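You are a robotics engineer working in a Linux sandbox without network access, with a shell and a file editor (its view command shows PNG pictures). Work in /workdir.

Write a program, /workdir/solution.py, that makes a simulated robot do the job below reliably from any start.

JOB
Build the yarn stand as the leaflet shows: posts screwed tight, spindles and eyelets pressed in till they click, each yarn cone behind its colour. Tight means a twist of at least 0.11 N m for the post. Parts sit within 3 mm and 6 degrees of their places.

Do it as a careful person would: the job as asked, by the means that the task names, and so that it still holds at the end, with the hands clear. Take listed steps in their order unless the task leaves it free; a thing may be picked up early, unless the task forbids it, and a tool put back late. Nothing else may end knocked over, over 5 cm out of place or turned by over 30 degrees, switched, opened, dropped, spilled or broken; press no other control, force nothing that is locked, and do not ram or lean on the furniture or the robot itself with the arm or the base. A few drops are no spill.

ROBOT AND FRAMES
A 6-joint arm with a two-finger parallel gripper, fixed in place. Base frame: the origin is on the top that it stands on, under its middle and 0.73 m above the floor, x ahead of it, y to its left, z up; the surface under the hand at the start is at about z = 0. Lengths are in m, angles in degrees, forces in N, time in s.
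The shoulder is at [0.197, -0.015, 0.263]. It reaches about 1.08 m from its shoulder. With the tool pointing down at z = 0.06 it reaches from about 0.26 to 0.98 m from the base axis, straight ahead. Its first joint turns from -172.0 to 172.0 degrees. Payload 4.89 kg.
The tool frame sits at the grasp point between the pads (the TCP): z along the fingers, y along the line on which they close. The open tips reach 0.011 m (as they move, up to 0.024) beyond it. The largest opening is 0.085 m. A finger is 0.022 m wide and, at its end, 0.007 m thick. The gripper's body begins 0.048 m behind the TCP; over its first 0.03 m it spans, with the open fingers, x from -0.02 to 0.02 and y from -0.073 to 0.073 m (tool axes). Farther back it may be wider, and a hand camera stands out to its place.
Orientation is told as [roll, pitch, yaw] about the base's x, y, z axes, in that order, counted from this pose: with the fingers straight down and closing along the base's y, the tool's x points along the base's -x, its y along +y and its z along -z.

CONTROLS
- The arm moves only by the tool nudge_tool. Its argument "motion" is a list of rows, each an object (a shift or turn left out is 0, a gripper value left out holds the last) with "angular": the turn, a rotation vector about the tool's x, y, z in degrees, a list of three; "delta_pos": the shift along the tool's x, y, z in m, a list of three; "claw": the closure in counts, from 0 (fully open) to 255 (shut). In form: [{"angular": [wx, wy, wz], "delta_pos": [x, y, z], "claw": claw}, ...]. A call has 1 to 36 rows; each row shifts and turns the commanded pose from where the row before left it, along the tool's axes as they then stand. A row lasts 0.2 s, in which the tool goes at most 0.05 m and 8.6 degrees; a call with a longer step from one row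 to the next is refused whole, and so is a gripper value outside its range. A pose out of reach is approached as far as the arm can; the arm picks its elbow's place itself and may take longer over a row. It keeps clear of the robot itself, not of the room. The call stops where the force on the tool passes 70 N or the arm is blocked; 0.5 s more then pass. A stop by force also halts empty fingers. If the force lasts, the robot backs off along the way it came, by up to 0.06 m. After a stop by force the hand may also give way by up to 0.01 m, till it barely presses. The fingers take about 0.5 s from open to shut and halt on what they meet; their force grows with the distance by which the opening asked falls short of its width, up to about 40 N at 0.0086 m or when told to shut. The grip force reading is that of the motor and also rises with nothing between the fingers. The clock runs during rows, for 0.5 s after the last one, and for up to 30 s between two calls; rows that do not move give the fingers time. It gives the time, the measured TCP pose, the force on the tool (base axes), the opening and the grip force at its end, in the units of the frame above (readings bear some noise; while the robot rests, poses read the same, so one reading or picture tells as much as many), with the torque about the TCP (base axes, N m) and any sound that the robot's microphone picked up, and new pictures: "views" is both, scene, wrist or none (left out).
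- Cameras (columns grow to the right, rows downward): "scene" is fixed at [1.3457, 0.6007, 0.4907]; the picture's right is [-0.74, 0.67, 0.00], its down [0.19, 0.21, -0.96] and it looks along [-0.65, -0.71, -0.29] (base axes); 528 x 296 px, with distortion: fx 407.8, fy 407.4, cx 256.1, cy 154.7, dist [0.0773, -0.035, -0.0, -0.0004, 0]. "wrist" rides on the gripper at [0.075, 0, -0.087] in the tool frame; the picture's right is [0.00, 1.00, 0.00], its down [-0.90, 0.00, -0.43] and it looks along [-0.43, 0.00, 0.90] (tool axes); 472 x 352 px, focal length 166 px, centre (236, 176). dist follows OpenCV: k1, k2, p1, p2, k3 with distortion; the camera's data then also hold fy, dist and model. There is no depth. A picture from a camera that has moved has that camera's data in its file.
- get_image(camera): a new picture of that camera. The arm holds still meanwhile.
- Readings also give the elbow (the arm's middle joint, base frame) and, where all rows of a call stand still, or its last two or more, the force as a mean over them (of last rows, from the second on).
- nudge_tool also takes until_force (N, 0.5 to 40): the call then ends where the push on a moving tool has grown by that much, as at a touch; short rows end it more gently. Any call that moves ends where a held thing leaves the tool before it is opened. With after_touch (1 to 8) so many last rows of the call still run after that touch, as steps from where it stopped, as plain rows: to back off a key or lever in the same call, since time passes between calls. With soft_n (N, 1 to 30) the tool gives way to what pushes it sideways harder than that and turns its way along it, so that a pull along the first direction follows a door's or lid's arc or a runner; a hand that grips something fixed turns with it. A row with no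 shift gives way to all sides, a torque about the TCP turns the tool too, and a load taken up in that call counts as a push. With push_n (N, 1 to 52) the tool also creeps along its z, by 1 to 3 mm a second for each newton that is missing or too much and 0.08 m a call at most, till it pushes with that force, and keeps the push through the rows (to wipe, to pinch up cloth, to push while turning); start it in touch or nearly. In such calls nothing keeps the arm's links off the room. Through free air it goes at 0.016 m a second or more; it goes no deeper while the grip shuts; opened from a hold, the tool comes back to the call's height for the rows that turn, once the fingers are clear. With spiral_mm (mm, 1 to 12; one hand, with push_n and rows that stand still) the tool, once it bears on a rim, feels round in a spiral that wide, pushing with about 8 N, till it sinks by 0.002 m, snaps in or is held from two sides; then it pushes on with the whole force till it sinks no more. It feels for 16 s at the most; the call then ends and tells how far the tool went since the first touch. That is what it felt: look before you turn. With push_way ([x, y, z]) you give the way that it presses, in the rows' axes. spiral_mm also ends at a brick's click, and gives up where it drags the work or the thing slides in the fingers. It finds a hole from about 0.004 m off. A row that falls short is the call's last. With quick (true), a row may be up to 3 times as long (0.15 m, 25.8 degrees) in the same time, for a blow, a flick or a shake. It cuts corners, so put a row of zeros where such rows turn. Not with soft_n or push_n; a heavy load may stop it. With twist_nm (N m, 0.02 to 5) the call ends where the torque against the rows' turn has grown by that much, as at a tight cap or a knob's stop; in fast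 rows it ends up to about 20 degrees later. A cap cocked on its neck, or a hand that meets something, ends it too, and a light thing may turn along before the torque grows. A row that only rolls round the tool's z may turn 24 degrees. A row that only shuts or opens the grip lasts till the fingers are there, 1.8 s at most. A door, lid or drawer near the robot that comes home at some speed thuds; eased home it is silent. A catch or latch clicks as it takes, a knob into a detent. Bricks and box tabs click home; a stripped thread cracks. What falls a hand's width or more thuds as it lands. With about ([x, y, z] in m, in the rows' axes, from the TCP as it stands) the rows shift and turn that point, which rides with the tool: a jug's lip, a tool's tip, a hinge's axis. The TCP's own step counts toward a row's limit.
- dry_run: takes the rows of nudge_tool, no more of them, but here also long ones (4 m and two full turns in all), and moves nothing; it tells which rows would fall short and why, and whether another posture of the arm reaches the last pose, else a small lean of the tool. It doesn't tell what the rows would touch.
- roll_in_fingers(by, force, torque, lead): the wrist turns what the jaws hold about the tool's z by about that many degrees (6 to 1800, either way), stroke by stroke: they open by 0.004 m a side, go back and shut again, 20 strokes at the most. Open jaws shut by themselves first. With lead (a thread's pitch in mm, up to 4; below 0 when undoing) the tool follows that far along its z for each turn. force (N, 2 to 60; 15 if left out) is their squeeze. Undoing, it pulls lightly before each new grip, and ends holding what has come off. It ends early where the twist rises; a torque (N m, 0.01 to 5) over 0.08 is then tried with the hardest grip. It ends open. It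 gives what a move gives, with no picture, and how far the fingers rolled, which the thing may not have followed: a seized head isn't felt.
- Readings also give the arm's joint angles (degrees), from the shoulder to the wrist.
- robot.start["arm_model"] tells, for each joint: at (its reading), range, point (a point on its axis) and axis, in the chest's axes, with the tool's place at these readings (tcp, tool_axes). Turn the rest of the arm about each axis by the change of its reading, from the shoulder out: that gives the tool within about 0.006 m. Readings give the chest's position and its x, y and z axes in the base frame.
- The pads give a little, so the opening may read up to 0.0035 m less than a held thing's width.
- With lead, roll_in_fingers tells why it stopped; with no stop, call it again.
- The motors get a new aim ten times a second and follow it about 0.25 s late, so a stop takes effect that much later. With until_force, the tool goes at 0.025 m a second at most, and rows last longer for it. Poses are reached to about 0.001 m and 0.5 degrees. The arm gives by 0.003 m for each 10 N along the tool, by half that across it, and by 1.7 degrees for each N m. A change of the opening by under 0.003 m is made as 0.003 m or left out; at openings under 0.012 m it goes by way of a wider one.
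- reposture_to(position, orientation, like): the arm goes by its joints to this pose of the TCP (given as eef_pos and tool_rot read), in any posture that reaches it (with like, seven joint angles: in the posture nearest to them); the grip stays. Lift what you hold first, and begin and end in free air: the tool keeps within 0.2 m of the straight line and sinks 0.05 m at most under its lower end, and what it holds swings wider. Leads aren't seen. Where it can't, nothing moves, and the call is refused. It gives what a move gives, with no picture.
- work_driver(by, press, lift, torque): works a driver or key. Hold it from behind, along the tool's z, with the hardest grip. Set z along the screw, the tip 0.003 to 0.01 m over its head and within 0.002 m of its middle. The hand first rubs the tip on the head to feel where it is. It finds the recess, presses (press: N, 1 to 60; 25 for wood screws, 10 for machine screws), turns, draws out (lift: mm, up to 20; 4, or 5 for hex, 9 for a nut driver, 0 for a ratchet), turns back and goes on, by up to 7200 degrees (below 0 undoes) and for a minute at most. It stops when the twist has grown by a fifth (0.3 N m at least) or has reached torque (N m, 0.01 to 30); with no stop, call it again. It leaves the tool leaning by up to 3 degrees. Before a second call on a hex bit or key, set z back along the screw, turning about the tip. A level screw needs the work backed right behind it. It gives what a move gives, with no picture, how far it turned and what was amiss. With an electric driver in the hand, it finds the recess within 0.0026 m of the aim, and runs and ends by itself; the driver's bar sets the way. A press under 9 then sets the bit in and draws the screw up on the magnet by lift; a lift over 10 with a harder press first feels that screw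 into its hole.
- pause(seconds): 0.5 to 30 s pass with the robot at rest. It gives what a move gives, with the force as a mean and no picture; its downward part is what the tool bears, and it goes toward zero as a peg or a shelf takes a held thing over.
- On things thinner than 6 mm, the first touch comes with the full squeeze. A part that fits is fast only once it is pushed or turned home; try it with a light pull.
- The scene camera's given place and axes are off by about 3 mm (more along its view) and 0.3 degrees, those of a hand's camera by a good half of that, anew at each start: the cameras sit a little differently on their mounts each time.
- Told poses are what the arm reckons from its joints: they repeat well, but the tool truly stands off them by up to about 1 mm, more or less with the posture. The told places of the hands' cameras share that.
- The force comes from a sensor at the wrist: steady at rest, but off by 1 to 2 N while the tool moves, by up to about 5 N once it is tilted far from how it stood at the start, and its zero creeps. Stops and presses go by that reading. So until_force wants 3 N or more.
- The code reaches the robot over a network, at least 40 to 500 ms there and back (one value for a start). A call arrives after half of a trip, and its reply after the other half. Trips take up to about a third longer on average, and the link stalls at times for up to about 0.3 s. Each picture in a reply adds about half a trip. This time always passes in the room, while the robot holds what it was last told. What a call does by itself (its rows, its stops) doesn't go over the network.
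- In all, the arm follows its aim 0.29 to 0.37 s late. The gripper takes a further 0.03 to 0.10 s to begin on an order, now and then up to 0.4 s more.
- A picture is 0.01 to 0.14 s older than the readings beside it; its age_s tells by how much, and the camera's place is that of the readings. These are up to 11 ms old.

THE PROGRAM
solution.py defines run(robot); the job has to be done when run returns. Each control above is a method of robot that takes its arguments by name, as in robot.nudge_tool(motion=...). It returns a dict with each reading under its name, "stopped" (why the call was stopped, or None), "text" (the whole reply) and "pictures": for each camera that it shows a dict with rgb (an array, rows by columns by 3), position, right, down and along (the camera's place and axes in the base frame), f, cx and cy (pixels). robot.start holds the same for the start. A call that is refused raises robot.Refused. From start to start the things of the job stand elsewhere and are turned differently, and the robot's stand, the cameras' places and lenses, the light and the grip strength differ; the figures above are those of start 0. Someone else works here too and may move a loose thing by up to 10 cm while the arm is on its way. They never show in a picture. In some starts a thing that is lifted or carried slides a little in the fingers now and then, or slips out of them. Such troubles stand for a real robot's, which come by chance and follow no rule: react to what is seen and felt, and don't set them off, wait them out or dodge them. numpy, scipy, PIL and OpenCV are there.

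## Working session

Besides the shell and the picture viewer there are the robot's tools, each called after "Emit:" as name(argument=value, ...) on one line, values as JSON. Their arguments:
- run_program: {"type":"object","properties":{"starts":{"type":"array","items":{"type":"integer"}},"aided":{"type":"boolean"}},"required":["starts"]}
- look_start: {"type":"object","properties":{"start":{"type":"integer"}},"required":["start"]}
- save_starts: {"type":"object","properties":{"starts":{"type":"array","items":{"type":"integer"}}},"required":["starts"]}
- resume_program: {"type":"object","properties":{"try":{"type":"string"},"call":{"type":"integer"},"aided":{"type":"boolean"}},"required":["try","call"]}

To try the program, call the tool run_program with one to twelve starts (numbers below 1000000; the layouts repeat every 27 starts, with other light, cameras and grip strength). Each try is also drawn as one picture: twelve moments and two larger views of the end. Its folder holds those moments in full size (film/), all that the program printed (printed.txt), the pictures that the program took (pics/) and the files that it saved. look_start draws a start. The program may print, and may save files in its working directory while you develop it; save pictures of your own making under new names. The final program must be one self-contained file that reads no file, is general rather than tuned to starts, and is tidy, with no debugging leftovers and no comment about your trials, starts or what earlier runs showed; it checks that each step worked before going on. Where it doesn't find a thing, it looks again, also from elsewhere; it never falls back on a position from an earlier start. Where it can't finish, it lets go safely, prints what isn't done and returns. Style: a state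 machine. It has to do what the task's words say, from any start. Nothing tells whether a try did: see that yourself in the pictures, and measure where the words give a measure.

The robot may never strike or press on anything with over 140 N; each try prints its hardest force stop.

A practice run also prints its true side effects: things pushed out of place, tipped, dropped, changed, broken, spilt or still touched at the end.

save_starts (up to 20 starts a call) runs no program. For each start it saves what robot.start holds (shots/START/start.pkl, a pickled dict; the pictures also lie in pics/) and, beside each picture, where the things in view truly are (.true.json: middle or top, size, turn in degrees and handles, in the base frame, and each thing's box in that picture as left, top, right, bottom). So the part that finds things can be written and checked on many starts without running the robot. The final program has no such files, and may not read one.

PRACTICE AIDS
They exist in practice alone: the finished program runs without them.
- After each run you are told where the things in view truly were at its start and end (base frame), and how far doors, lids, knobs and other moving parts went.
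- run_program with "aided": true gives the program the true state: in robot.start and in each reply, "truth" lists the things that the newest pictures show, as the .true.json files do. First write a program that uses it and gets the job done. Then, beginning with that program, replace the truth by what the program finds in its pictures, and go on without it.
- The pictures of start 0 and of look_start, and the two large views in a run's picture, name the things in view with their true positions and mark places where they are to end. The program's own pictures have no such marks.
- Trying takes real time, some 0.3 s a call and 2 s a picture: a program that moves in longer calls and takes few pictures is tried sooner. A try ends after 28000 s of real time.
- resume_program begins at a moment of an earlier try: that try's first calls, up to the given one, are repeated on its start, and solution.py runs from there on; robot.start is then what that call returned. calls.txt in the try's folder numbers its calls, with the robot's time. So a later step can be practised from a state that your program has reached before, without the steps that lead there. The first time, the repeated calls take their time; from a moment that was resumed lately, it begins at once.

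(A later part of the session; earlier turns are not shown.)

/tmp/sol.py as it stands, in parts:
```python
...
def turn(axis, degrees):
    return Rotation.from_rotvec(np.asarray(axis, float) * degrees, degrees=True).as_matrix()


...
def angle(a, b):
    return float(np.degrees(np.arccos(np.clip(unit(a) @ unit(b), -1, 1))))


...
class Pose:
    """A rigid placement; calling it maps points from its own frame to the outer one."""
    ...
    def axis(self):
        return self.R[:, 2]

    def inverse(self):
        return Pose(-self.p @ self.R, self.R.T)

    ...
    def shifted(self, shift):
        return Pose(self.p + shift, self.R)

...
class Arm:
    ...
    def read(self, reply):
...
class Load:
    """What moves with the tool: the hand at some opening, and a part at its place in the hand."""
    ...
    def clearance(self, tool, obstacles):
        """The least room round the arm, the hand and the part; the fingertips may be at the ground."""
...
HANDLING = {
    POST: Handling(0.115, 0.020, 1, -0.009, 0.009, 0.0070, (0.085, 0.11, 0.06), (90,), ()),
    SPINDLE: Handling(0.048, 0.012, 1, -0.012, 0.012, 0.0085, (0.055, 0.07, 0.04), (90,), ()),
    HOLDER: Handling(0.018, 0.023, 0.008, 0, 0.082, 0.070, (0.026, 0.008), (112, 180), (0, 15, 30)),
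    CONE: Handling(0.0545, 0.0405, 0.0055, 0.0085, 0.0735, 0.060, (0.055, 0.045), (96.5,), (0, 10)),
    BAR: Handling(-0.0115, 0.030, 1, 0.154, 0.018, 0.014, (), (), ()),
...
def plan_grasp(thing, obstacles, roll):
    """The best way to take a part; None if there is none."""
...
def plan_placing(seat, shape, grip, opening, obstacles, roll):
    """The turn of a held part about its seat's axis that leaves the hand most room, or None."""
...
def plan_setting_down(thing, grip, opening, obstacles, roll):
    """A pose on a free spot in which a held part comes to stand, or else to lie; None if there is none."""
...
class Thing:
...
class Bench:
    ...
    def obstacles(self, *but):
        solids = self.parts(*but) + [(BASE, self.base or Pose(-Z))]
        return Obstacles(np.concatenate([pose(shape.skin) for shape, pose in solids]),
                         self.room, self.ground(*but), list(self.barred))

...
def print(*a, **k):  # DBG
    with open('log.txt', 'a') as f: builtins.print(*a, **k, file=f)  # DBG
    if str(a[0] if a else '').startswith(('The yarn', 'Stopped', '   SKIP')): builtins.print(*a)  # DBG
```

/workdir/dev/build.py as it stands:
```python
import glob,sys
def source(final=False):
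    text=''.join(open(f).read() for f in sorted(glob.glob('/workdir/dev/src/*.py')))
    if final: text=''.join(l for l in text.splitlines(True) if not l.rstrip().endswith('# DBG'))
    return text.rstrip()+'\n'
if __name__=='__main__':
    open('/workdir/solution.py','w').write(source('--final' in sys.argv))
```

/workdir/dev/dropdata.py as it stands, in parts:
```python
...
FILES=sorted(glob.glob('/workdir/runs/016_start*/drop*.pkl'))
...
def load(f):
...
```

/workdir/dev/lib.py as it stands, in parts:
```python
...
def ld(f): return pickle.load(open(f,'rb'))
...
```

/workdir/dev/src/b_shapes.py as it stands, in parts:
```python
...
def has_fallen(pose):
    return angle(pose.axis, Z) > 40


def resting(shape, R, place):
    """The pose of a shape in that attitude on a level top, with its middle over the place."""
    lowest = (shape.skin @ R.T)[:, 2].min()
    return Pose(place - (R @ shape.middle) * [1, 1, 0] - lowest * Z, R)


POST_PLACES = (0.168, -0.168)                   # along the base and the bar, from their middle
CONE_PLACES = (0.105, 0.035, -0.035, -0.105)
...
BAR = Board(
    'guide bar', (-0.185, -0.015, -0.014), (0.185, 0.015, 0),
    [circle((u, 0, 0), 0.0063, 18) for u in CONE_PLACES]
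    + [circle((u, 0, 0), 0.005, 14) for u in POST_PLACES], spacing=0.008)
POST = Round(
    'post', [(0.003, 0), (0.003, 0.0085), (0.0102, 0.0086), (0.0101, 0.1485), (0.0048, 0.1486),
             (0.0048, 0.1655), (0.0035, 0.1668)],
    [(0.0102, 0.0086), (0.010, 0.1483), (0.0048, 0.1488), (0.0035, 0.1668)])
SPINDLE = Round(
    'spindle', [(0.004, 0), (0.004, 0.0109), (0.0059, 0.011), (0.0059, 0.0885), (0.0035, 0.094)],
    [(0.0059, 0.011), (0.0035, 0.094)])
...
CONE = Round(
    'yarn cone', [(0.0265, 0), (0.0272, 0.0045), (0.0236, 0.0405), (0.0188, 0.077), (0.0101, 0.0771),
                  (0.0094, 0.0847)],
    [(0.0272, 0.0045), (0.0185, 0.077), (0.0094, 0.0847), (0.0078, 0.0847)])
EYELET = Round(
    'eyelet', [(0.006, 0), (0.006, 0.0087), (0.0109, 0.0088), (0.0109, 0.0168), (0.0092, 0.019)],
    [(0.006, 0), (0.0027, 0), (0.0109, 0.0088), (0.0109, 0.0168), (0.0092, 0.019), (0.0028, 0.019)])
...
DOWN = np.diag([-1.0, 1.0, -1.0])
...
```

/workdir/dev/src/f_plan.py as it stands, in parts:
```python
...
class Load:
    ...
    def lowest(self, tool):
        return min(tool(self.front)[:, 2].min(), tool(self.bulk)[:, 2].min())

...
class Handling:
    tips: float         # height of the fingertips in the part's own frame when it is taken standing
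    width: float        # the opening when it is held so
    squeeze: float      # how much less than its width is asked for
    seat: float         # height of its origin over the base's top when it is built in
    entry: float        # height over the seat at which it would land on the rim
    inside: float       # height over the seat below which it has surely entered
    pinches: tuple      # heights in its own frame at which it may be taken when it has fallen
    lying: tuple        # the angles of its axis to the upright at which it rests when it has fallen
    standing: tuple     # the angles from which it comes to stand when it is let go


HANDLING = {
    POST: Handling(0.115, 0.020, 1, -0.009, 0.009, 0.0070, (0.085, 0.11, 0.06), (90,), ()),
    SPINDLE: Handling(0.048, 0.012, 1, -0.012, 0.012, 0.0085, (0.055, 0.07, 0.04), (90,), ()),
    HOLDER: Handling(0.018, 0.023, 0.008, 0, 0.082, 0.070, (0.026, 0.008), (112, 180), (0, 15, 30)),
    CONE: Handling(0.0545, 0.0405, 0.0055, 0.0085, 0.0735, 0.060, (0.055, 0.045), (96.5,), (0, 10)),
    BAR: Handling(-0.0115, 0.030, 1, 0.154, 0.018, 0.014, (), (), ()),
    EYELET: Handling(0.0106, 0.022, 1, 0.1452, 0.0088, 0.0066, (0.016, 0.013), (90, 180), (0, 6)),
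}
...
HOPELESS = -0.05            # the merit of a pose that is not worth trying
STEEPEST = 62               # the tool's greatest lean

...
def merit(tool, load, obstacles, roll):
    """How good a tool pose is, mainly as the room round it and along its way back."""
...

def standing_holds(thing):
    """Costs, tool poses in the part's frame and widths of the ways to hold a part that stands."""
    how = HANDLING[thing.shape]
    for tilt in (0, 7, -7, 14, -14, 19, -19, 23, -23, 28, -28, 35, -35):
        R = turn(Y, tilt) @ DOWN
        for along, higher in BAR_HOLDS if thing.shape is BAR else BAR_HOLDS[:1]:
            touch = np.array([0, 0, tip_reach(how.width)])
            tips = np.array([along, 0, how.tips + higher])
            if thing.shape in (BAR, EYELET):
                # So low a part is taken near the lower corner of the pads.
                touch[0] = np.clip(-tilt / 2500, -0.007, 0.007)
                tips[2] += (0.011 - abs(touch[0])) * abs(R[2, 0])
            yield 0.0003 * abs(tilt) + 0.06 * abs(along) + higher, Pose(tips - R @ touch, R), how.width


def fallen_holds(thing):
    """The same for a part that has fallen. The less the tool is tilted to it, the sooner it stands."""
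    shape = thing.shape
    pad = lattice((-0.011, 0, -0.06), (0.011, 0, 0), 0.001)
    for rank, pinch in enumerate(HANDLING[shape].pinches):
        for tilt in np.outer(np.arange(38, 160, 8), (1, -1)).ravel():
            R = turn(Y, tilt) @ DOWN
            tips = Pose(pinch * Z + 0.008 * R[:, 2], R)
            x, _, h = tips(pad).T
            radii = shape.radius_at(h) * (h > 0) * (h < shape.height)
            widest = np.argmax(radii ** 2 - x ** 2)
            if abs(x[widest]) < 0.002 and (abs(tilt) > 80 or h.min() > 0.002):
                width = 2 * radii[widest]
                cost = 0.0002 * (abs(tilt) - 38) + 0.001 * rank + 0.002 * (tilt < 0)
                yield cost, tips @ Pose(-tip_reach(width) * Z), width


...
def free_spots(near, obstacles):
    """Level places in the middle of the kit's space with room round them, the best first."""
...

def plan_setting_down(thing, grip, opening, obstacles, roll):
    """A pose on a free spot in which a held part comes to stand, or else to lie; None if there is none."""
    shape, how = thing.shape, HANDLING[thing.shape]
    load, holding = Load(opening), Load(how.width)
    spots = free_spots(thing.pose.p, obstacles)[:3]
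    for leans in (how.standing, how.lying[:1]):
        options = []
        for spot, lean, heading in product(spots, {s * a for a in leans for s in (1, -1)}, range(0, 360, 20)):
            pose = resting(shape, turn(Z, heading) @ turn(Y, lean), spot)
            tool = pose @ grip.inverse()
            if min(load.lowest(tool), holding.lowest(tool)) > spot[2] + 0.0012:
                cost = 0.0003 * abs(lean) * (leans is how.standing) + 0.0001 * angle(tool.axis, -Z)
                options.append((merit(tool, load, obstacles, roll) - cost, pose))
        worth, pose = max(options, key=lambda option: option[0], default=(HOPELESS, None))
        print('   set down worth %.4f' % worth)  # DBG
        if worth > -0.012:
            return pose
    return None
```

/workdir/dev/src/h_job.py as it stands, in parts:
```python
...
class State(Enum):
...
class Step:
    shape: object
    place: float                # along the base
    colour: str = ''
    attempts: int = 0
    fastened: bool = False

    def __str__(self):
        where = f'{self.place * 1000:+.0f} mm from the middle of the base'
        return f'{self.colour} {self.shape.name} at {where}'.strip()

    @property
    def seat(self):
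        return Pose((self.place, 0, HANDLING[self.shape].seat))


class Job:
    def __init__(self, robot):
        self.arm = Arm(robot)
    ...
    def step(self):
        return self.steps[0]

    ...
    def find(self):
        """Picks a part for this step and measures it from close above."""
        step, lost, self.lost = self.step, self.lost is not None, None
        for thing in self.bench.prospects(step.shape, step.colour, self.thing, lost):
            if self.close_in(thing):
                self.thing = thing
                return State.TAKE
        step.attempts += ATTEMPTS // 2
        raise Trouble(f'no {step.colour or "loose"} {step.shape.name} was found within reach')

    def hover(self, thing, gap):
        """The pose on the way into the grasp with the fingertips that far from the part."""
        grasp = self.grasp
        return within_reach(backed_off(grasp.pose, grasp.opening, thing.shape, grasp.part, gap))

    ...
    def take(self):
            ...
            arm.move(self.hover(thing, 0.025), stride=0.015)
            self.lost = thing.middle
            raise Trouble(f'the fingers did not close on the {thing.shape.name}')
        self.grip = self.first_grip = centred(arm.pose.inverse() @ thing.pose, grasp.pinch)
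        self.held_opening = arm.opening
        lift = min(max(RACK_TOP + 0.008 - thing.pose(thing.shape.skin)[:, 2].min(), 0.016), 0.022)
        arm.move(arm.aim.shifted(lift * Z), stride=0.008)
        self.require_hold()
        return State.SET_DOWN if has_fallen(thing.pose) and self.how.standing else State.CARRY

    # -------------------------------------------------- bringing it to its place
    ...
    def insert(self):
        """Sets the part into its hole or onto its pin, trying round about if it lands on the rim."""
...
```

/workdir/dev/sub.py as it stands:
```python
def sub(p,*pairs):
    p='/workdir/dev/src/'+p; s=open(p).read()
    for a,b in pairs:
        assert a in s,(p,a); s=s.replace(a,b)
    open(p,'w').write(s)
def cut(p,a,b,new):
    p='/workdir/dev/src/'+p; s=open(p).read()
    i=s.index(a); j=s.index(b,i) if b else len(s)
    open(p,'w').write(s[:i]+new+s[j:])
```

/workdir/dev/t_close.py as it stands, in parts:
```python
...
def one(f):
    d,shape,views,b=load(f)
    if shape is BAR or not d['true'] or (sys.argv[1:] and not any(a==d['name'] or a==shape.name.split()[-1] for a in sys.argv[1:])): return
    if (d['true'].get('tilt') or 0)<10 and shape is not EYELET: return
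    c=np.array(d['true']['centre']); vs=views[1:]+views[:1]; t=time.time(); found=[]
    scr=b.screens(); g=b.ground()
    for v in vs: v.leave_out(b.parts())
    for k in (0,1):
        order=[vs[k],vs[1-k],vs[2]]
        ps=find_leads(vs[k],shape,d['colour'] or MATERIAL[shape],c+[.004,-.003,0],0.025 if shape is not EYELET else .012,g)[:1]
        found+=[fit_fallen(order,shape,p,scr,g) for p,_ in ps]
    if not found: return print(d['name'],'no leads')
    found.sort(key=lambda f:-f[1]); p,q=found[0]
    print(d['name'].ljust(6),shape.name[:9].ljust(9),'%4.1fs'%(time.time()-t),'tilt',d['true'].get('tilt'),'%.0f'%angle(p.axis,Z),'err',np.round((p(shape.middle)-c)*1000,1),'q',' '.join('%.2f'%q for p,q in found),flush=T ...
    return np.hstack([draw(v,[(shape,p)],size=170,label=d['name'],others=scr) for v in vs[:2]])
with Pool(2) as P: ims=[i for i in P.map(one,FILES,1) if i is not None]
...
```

```bash
cd /workdir/dev; python - <<'EOF'
s=open('t_close.py').read()
s=s.replace("    return np.hstack(","    pickle.dump((p.p,p.R,q),open('/tmp/fit_%s.pkl'%d['name'],'wb'))\n    return np.hstack(")
open('t_close.py','w').write(s)
EOF
timeout 570 python t_close.py >/dev/null; cat > t_fplan.py <<'EOF'
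from dropdata import *
import os
from multiprocessing import Pool
def one(f):
    n=f.split('start')[1].replace('/drop','.')[:-4]
    if not os.path.exists('/tmp/fit_%s.pkl'%n) or (sys.argv[1:] and n not in sys.argv): return
    d,shape,views,b=load(f); p,R,q=ld('/tmp/fit_%s.pkl'%n)
    th=Thing(shape,Pose(p,R),d['colour'])
    if q<.55 or not has_fallen(th.pose): return
    t=time.time(); ob=b.obstacles(); g=plan_grasp(th,ob,0); out='%s %s lean %3.0f '%(n.ljust(6),shape.name[:9].ljust(9),angle(th.pose.axis,Z))
    if g is None: return print(out+'NO GRASP',flush=True)
    out+='val %.3f toollean %2.0f rel %3.0f pinch %.3f w %.3f op %.3f room %.3f'%(g.value,angle(g.pose.axis,-Z),np.degrees(np.arctan2(-g.tool.axis[0],-g.tool.axis[2])),g.pinch,g.width,g.opening,Load(g.opening).clearance(g.pose,ob))
    grip=g.tool.inverse()
    if HANDLING[shape].standing:
        pose=plan_setting_down(th,grip,g.opening,ob,0)
        out+=' -> '+('NONE' if pose is None else 'lean %.0f toollean %.0f'%(angle(pose.axis,Z),angle((pose@g.tool).axis,-Z)))
    else:
        for u in (POST_PLACES if shape is POST else CONE_PLACES):
            seat=b.base@Pose((u,0,HANDLING[shape].seat)); sp=plan_placing(seat,shape,grip,g.opening,ob,0)
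            out+=' '+('NONE' if sp is None else '%.3f'%Load(g.opening).clearance(seat@sp@g.tool,ob))
    print(out,'%.0fs'%(time.time()-t),flush=True)
with Pool(2) as P: P.map(one,FILES,1)
EOF
timeout 400 python t_fplan.py | sort -k2,3
```

```text
2.14   eyelet    lean 179 val -0.006 toollean 45 rel 134 pinch 0.004 w 0.022 op 0.042 room 0.014 -> NONE 5s
6.14   eyelet    lean  92 val -0.000 toollean 38 rel  54 pinch 0.016 w 0.022 op 0.042 room 0.003 -> lean 0 toollean 54 1s
2.02   post      lean  85 val 0.010 toollean 47 rel  38 pinch 0.111 w 0.020 op 0.040 room 0.010 0.040 0.040 0s
6.02   post      lean  89 val -0.006 toollean 35 rel  54 pinch 0.060 w 0.020 op 0.027 room 0.006 0.038 0.040 1s
2.10   spindle   lean  90 val 0.008 toollean  4 rel  94 pinch 0.040 w 0.012 op 0.032 room 0.021 NONE NONE NONE NONE 1s
2.13   spindle   lean  90 val 0.018 toollean 52 rel -38 pinch 0.055 w 0.012 op 0.032 room 0.021 0.040 0.040 0.040 0.040 1s
6.10   spindle   lean 103 val 0.009 toollean  7 rel 110 pinch 0.054 w 0.012 op 0.032 room 0.036 NONE NONE NONE NONE 1s
6.11   spindle   lean  99 val 0.017 toollean 37 rel -62 pinch 0.054 w 0.012 op 0.032 room 0.036 0.017 0.021 0.021 0.021 1s
6.12   spindle   lean 103 val 0.005 toollean 57 rel -46 pinch 0.069 w 0.012 op 0.032 room 0.011 0.040 0.040 0.040 0.040 1s
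6.13   spindle   lean  92 val 0.018 toollean 46 rel -46 pinch 0.055 w 0.012 op 0.032 room 0.030 0.040 0.040 0.040 0.039 1s
2.06   yarn cone lean  85 val 0.021 toollean 39 rel  46 pinch 0.055 w 0.047 op 0.067 room 0.030 -> lean 0 toollean 46 0s
6.07   yarn cone lean  95 NO GRASP
6.08   yarn cone lean  95 val -0.001 toollean 15 rel 110 pinch 0.045 w 0.049 op 0.069 room 0.015 -> lean 96 toollean 13 1s
10.04  cone hold lean 112 val 0.003 toollean 10 rel 102 pinch 0.024 w 0.025 op 0.045 room 0.015 -> lean 112 toollean 10 0s
14.05  cone hold lean 112 val 0.006 toollean 10 rel -102 pinch 0.008 w 0.044 op 0.064 room 0.026 -> lean 112 toollean 10 0s
23.14  eyelet    lean 179 val -0.016 toollean 47 rel 134 pinch 0.003 w 0.022 op 0.042 room 0.005 -> NONE 6s
23.15  eyelet    lean  64 val 0.004 toollean 26 rel  38 pinch 0.017 w 0.022 op 0.042 room 0.004 -> lean 0 toollean 38 1s
23.16  eyelet    lean 178 val -0.015 toollean 45 rel 134 pinch 0.004 w 0.022 op 0.042 room 0.005 -> NONE 7s
10.03  post      lean  83 val 0.005 toollean 45 rel  38 pinch 0.110 w 0.020 op 0.040 room 0.007 0.040 0.040 1s
14.02  post      lean  90 val 0.017 toollean 28 rel  62 pinch 0.085 w 0.020 op 0.040 room 0.020 0.040 0.040 0s
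14.03  post      lean  90 val 0.003 toollean 52 rel  38 pinch 0.085 w 0.020 op 0.040 room 0.004 0.040 0.040 1s
23.02  post      lean  90 val -0.008 toollean  4 rel  86 pinch 0.110 w 0.020 op 0.040 room 0.003 NONE NONE 1s
23.03  post      lean  88 val 0.002 toollean 26 rel  62 pinch 0.110 w 0.020 op 0.040 room 0.008 0.040 0.040 1s
10.11  spindle   lean  99 val -0.018 toollean 43 rel 142 pinch 0.040 w 0.012 op 0.032 room 0.005 NONE NONE NONE NONE 1s
14.12  spindle   lean  90 val -0.021 toollean 20 rel 110 pinch 0.040 w 0.012 op 0.019 room 0.004 NONE NONE NONE NONE 1s
14.13  spindle   lean  42 val 0.013 toollean  4 rel  46 pinch 0.055 w 0.012 op 0.032 room 0.014 0.040 0.040 0.036 0.036 1s
21.12  spindle   lean  94 val 0.009 toollean 56 rel -38 pinch 0.069 w 0.012 op 0.032 room 0.011 0.040 0.040 0.040 0.040 1s
10.06  yarn cone lean  96 val 0.017 toollean 34 rel  62 pinch 0.055 w 0.047 op 0.067 room 0.022 -> lean 0 toollean 62 0s
10.08  yarn cone lean  95 val 0.011 toollean 41 rel  54 pinch 0.055 w 0.047 op 0.067 room 0.013 -> lean 0 toollean 54 0s
14.08  yarn cone lean  68 val -0.036 toollean 22 rel  46 pinch 0.055 w 0.047 op 0.067 room -0.000 -> lean 0 toollean 46 1s
21.08  yarn cone lean  78 val 0.010 toollean 32 rel  46 pinch 0.045 w 0.049 op 0.069 room 0.012 -> lean 0 toollean 46 1s
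21.09  yarn cone lean  95 val -0.037 toollean 23 rel 118 pinch 0.045 w 0.049 op 0.060 room 0.002 -> lean 96 toollean 22 1s
```

```bash
cd /workdir/dev; cat > /tmp/e1.py <<'EOF'
import sys; sys.path.insert(0,'/workdir/dev')
from sub import *
sub('f_plan.py',
("cost = 0.0002 * (abs(tilt) - 38) + 0.001 * rank + 0.002 * (tilt < 0)","cost = 0.0001 * (abs(tilt) - 38) + 0.016 * (abs(tilt) > STEEPEST) + 0.001 * rank"),
("STEEPEST = 62               # the tool's greatest lean","STEEPEST = 64               # the tool's greatest lean"),
("def fallen_holds(thing):","def fallen_holds(shape):"),("    shape = thing.shape\n    pad =","    pad ="),("fallen_holds(thing)","fallen_holds(thing.shape)"),
("def standing_holds(thing):","def standing_holds(shape):"),("standing_holds(thing)","standing_holds(thing.shape)"),
("    how = HANDLING[thing.shape]\n    for tilt in (0, 7","    how = HANDLING[shape]\n    for tilt in (0, 7"),
("BAR_HOLDS if thing.shape is BAR","BAR_HOLDS if shape is BAR"),("            if thing.shape in (BAR, EYELET):","            if shape in (BAR, EYELET):"),
("""    @property
    def pinch(self):""","""    @property
    def can_stand(self):
        \"\"\"Tells whether the part can be brought upright in this grasp.\"\"\"
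        return angle(self.tool.axis, -Z) < STEEPEST

    @property
    def pinch(self):"""),
("""    lying: tuple        # the angles of its axis to the upright at which it rests when it has fallen
    standing: tuple     # the angles from which it comes to stand when it is let go
""","""    lying: float        # the angle of its axis to the upright when it lies on its side
    standing: tuple     # the angles from which it comes to stand when it is let go
"""),
("(90,), ()),\n    SPINDLE","90, ()),\n    SPINDLE"),("(0.055, 0.07, 0.04), (90,), ())","(0.055, 0.07, 0.04), 90, ())"),
("(112, 180), (0, 15, 30)","112, (0, 15, 30)"),("(96.5,), (0, 10)","96.5, (0, 10)"),("(), (), ()),","(), 0, ()),"),("(90, 180), (0, 6)","90, (0, 6)"))
cut('f_plan.py','def plan_setting_down',None,'''def plan_setting_down(thing, grip, opening, obstacles, roll):
    """A pose on a free spot in which a held part comes to stand, or else to lie handily; or None."""
    shape, how = thing.shape, HANDLING[thing.shape]
    load, holding = Load(opening), Load(how.width)
    spots = free_spots(thing.pose.p, obstacles)[:3]
    anew = Pose(shape.middle, turn(Y, -54) @ DOWN)
    for leans in (how.standing, (how.lying,)):
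        options = []
        for spot, lean, heading in product(spots, {s * a for a in leans for s in (1, -1)}, range(0, 360, 20)):
            pose = resting(shape, turn(Z, heading) @ turn(Y, lean), spot)
            gap = max(spot[2] + 0.0008 - holding.lowest(pose @ grip.inverse()), 0)
            tool = pose.shifted(gap * Z) @ grip.inverse()
            if gap < 0.0045:
                worth = merit(tool, load, obstacles, roll) - 0.0001 * angle(tool.axis, -Z) - 2 * gap
                if leans is how.standing:
                    worth -= 0.0003 * abs(lean)
                elif worth > HOPELESS:
                    next_tool = pose @ Pose(R=turn(Z, 180 * (lean < 0))) @ anew
                    worth = min(worth, max(merit(next_tool @ Pose(R=turn(Z, a)), load, obstacles, roll)
                                           for a in (0, 180)) - 0.005)
                options.append((worth, pose.shifted(gap * Z)))
        worth, pose = max(options, key=lambda option: option[0], default=(HOPELESS, None))
        print('   set down worth %.4f' % worth)  # DBG
        if worth > -0.012:
            return pose
    return None
''')
sub('h_job.py',
("        return State.SET_DOWN if has_fallen(thing.pose) and self.how.standing else State.CARRY\n",
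"""        if has_fallen(thing.pose) and (self.how.standing or not grasp.can_stand):
            return State.SET_DOWN
        return State.CARRY
"""),
("""                return State.TAKE
        step.attempts""","""                return State.TAKE
            if thing in self.bench.things and self.postpone():
                return State.NEXT_STEP
        step.attempts"""),
("    def hover(self",'''    def postpone(self):
        """Puts a cone that is hemmed in off till after the other cones. Tells whether it could."""
        cones = sum(step.shape is CONE for step in self.steps)
        if self.step.shape is not CONE or cones == 1 or self.step.attempts > 3:
            return False
        self.step.attempts += 1
        self.steps.insert(cones - 1, self.steps.pop(0))
        return True

    def hover(self'''))
s=open('/workdir/dev/t_fplan.py').read()
s=s.replace("if HANDLING[shape].standing:","if HANDLING[shape].standing or not g.can_stand:").replace("ob=b.obstacles();","b.things=[x for x in b.things if x.shape is not POST or shape is POST]; ob=b.obstacles();")
open('/workdir/dev/t_fplan.py','w').write(s)
EOF
python /tmp/e1.py; timeout 500 python t_fplan.py | sort -k2,3
```

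```text
2.14   eyelet    lean 179 val -0.010 toollean 53 rel -126 pinch 0.004 w 0.022 op 0.042 room 0.014 -> lean 90 toollean 36 5s
6.14   eyelet    lean  92 val 0.002 toollean 30 rel  62 pinch 0.016 w 0.022 op 0.042 room 0.004 -> lean 6 toollean 56 0s
2.02   post      lean  85 val 0.010 toollean 47 rel  38 pinch 0.111 w 0.020 op 0.040 room 0.010 0.040 0.040 0s
6.02   post      lean  89 val -0.004 toollean 35 rel  54 pinch 0.060 w 0.020 op 0.027 room 0.006 0.038 0.040 1s
2.10   spindle   lean  90 val -0.002 toollean  4 rel  94 pinch 0.040 w 0.012 op 0.032 room 0.021 -> lean 90 toollean 4 1s
2.13   spindle   lean  90 val 0.022 toollean 52 rel -38 pinch 0.055 w 0.012 op 0.032 room 0.023 0.040 0.040 0.040 0.040 1s
6.10   spindle   lean 103 val -0.000 toollean  7 rel 110 pinch 0.054 w 0.012 op 0.032 room 0.036 -> lean 90 toollean 20 1s
6.11   spindle   lean  99 val 0.021 toollean 37 rel -62 pinch 0.054 w 0.012 op 0.032 room 0.036 0.021 0.021 0.021 0.021 1s
6.12   spindle   lean 103 val 0.008 toollean 57 rel -46 pinch 0.069 w 0.012 op 0.032 room 0.011 0.040 0.040 0.040 0.040 1s
6.13   spindle   lean  92 val 0.021 toollean 38 rel -54 pinch 0.055 w 0.012 op 0.032 room 0.036 0.034 0.030 0.031 0.034 1s
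2.06   yarn cone lean  85 val 0.022 toollean 39 rel  46 pinch 0.055 w 0.047 op 0.067 room 0.030 -> lean 0 toollean 46 0s
6.07   yarn cone lean  95 val -0.006 toollean 41 rel  54 pinch 0.045 w 0.049 op 0.056 room 0.003 -> lean 0 toollean 54 1s
6.08   yarn cone lean  95 val -0.009 toollean 15 rel -110 pinch 0.045 w 0.049 op 0.069 room 0.015 -> lean 96 toollean 13 1s
10.04  cone hold lean 112 val -0.007 toollean 10 rel 102 pinch 0.024 w 0.025 op 0.045 room 0.015 -> lean 112 toollean 10 1s
14.05  cone hold lean 112 val -0.001 toollean 10 rel -102 pinch 0.008 w 0.044 op 0.064 room 0.026 -> lean 112 toollean 10 1s
23.14  eyelet    lean 179 val -0.022 toollean 63 rel -118 pinch 0.003 w 0.022 op 0.042 room 0.004 -> lean 90 toollean 28 7s
23.15  eyelet    lean  64 val 0.004 toollean 26 rel  38 pinch 0.017 w 0.022 op 0.042 room 0.004 -> lean 0 toollean 38 1s
23.16  eyelet    lean 178 val -0.021 toollean 37 rel 142 pinch 0.004 w 0.022 op 0.042 room 0.005 -> lean 90 toollean 52 7s
10.03  post      lean  83 val 0.005 toollean 45 rel  38 pinch 0.110 w 0.020 op 0.040 room 0.007 0.040 0.040 1s
14.02  post      lean  90 val 0.019 toollean 28 rel  62 pinch 0.085 w 0.020 op 0.040 room 0.020 0.040 0.040 0s
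14.03  post      lean  90 val 0.003 toollean 52 rel -38 pinch 0.085 w 0.020 op 0.040 room 0.004 0.040 0.040 1s
23.02  post      lean  90 val -0.019 toollean  4 rel  86 pinch 0.110 w 0.020 op 0.040 room 0.003 -> lean 90 toollean 4 1s
23.03  post      lean  88 val 0.004 toollean 26 rel -62 pinch 0.110 w 0.020 op 0.040 room 0.008 0.040 0.040 1s
10.11  spindle   lean  99 val -0.023 toollean 43 rel 142 pinch 0.040 w 0.012 op 0.032 room 0.005 -> NONE 1s
14.12  spindle   lean  90 val -0.028 toollean 20 rel -110 pinch 0.040 w 0.012 op 0.019 room 0.004 -> lean 90 toollean 20 1s
14.13  spindle   lean  42 val 0.014 toollean  4 rel  46 pinch 0.055 w 0.012 op 0.032 room 0.014 0.040 0.037 0.038 0.038 1s
21.12  spindle   lean  94 val 0.011 toollean 56 rel -38 pinch 0.069 w 0.012 op 0.032 room 0.011 0.040 0.040 0.040 0.040 1s
10.06  yarn cone lean  96 val 0.020 toollean 34 rel  62 pinch 0.055 w 0.047 op 0.067 room 0.022 -> lean 0 toollean 62 0s
10.08  yarn cone lean  95 val 0.013 toollean 33 rel  62 pinch 0.055 w 0.047 op 0.067 room 0.014 -> lean 0 toollean 62 0s
14.08  yarn cone lean  68 val -0.035 toollean 22 rel  46 pinch 0.055 w 0.047 op 0.067 room -0.000 -> lean 0 toollean 46 1s
21.08  yarn cone lean  78 val 0.011 toollean 32 rel  46 pinch 0.045 w 0.049 op 0.069 room 0.012 -> lean 0 toollean 46 1s
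21.09  yarn cone lean  95 val -0.045 toollean 23 rel 118 pinch 0.045 w 0.049 op 0.060 room 0.002 -> lean 96 toollean 22 1s
```

```bash
cd /workdir/dev; cat > /tmp/e1.py <<'EOF'
import sys; sys.path.insert(0,'/workdir/dev')
from sub import *
cut('f_plan.py','    for leans in (how.standing, (how.lying,)):',None,'''    options = []
    for spot, heading, size, sign in product(spots, range(0, 360, 20), how.standing + (how.lying,), (1, -1)):
        pose = resting(shape, turn(Z, heading) @ turn(Y, sign * size), spot)
        gap = max(spot[2] + 0.0008 - holding.lowest(pose @ grip.inverse()), 0)
        pose = pose.shifted(gap * Z)
        tool = pose @ grip.inverse()
        worth = merit(tool, load, obstacles, roll) if gap < 0.009 else HOPELESS
        if size == how.lying and worth > HOPELESS:
            next_tool = pose @ Pose(R=turn(Z, 90 - 90 * sign)) @ anew
            worth = min(worth, max(merit(next_tool @ Pose(R=turn(Z, a)), load, obstacles, roll) for a in (0, 180)))
        options.append((worth - 0.0003 * size - 0.0001 * angle(tool.axis, -Z) - 2 * gap, pose))
    worth, pose = max(options, key=lambda option: option[0], default=(HOPELESS, None))
    print('   set down worth %.4f' % worth)  # DBG
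    return pose if worth > HOPELESS else None
''')
EOF
python /tmp/e1.py; timeout 500 python t_fplan.py 10.11 23.14 23.15 10.06 14.05 6.14| sort -k2,3; cd ..; python dev/build.py; python -c "import solution"
```

```text
6.14   eyelet    lean  92 val 0.002 toollean 30 rel  62 pinch 0.016 w 0.022 op 0.042 room 0.004 -> lean 6 toollean 56 1s
14.05  cone hold lean 112 val -0.001 toollean 10 rel -102 pinch 0.008 w 0.044 op 0.064 room 0.026 -> lean 112 toollean 10 1s
23.14  eyelet    lean 179 val -0.022 toollean 63 rel -118 pinch 0.003 w 0.022 op 0.042 room 0.004 -> lean 90 toollean 28 7s
23.15  eyelet    lean  64 val 0.004 toollean 26 rel  38 pinch 0.017 w 0.022 op 0.042 room 0.004 -> lean 0 toollean 38 1s
10.11  spindle   lean  99 val -0.023 toollean 43 rel 142 pinch 0.040 w 0.012 op 0.032 room 0.005 -> lean 90 toollean 52 1s
10.06  yarn cone lean  96 val 0.020 toollean 34 rel  62 pinch 0.055 w 0.047 op 0.067 room 0.022 -> lean 0 toollean 62 1s
```

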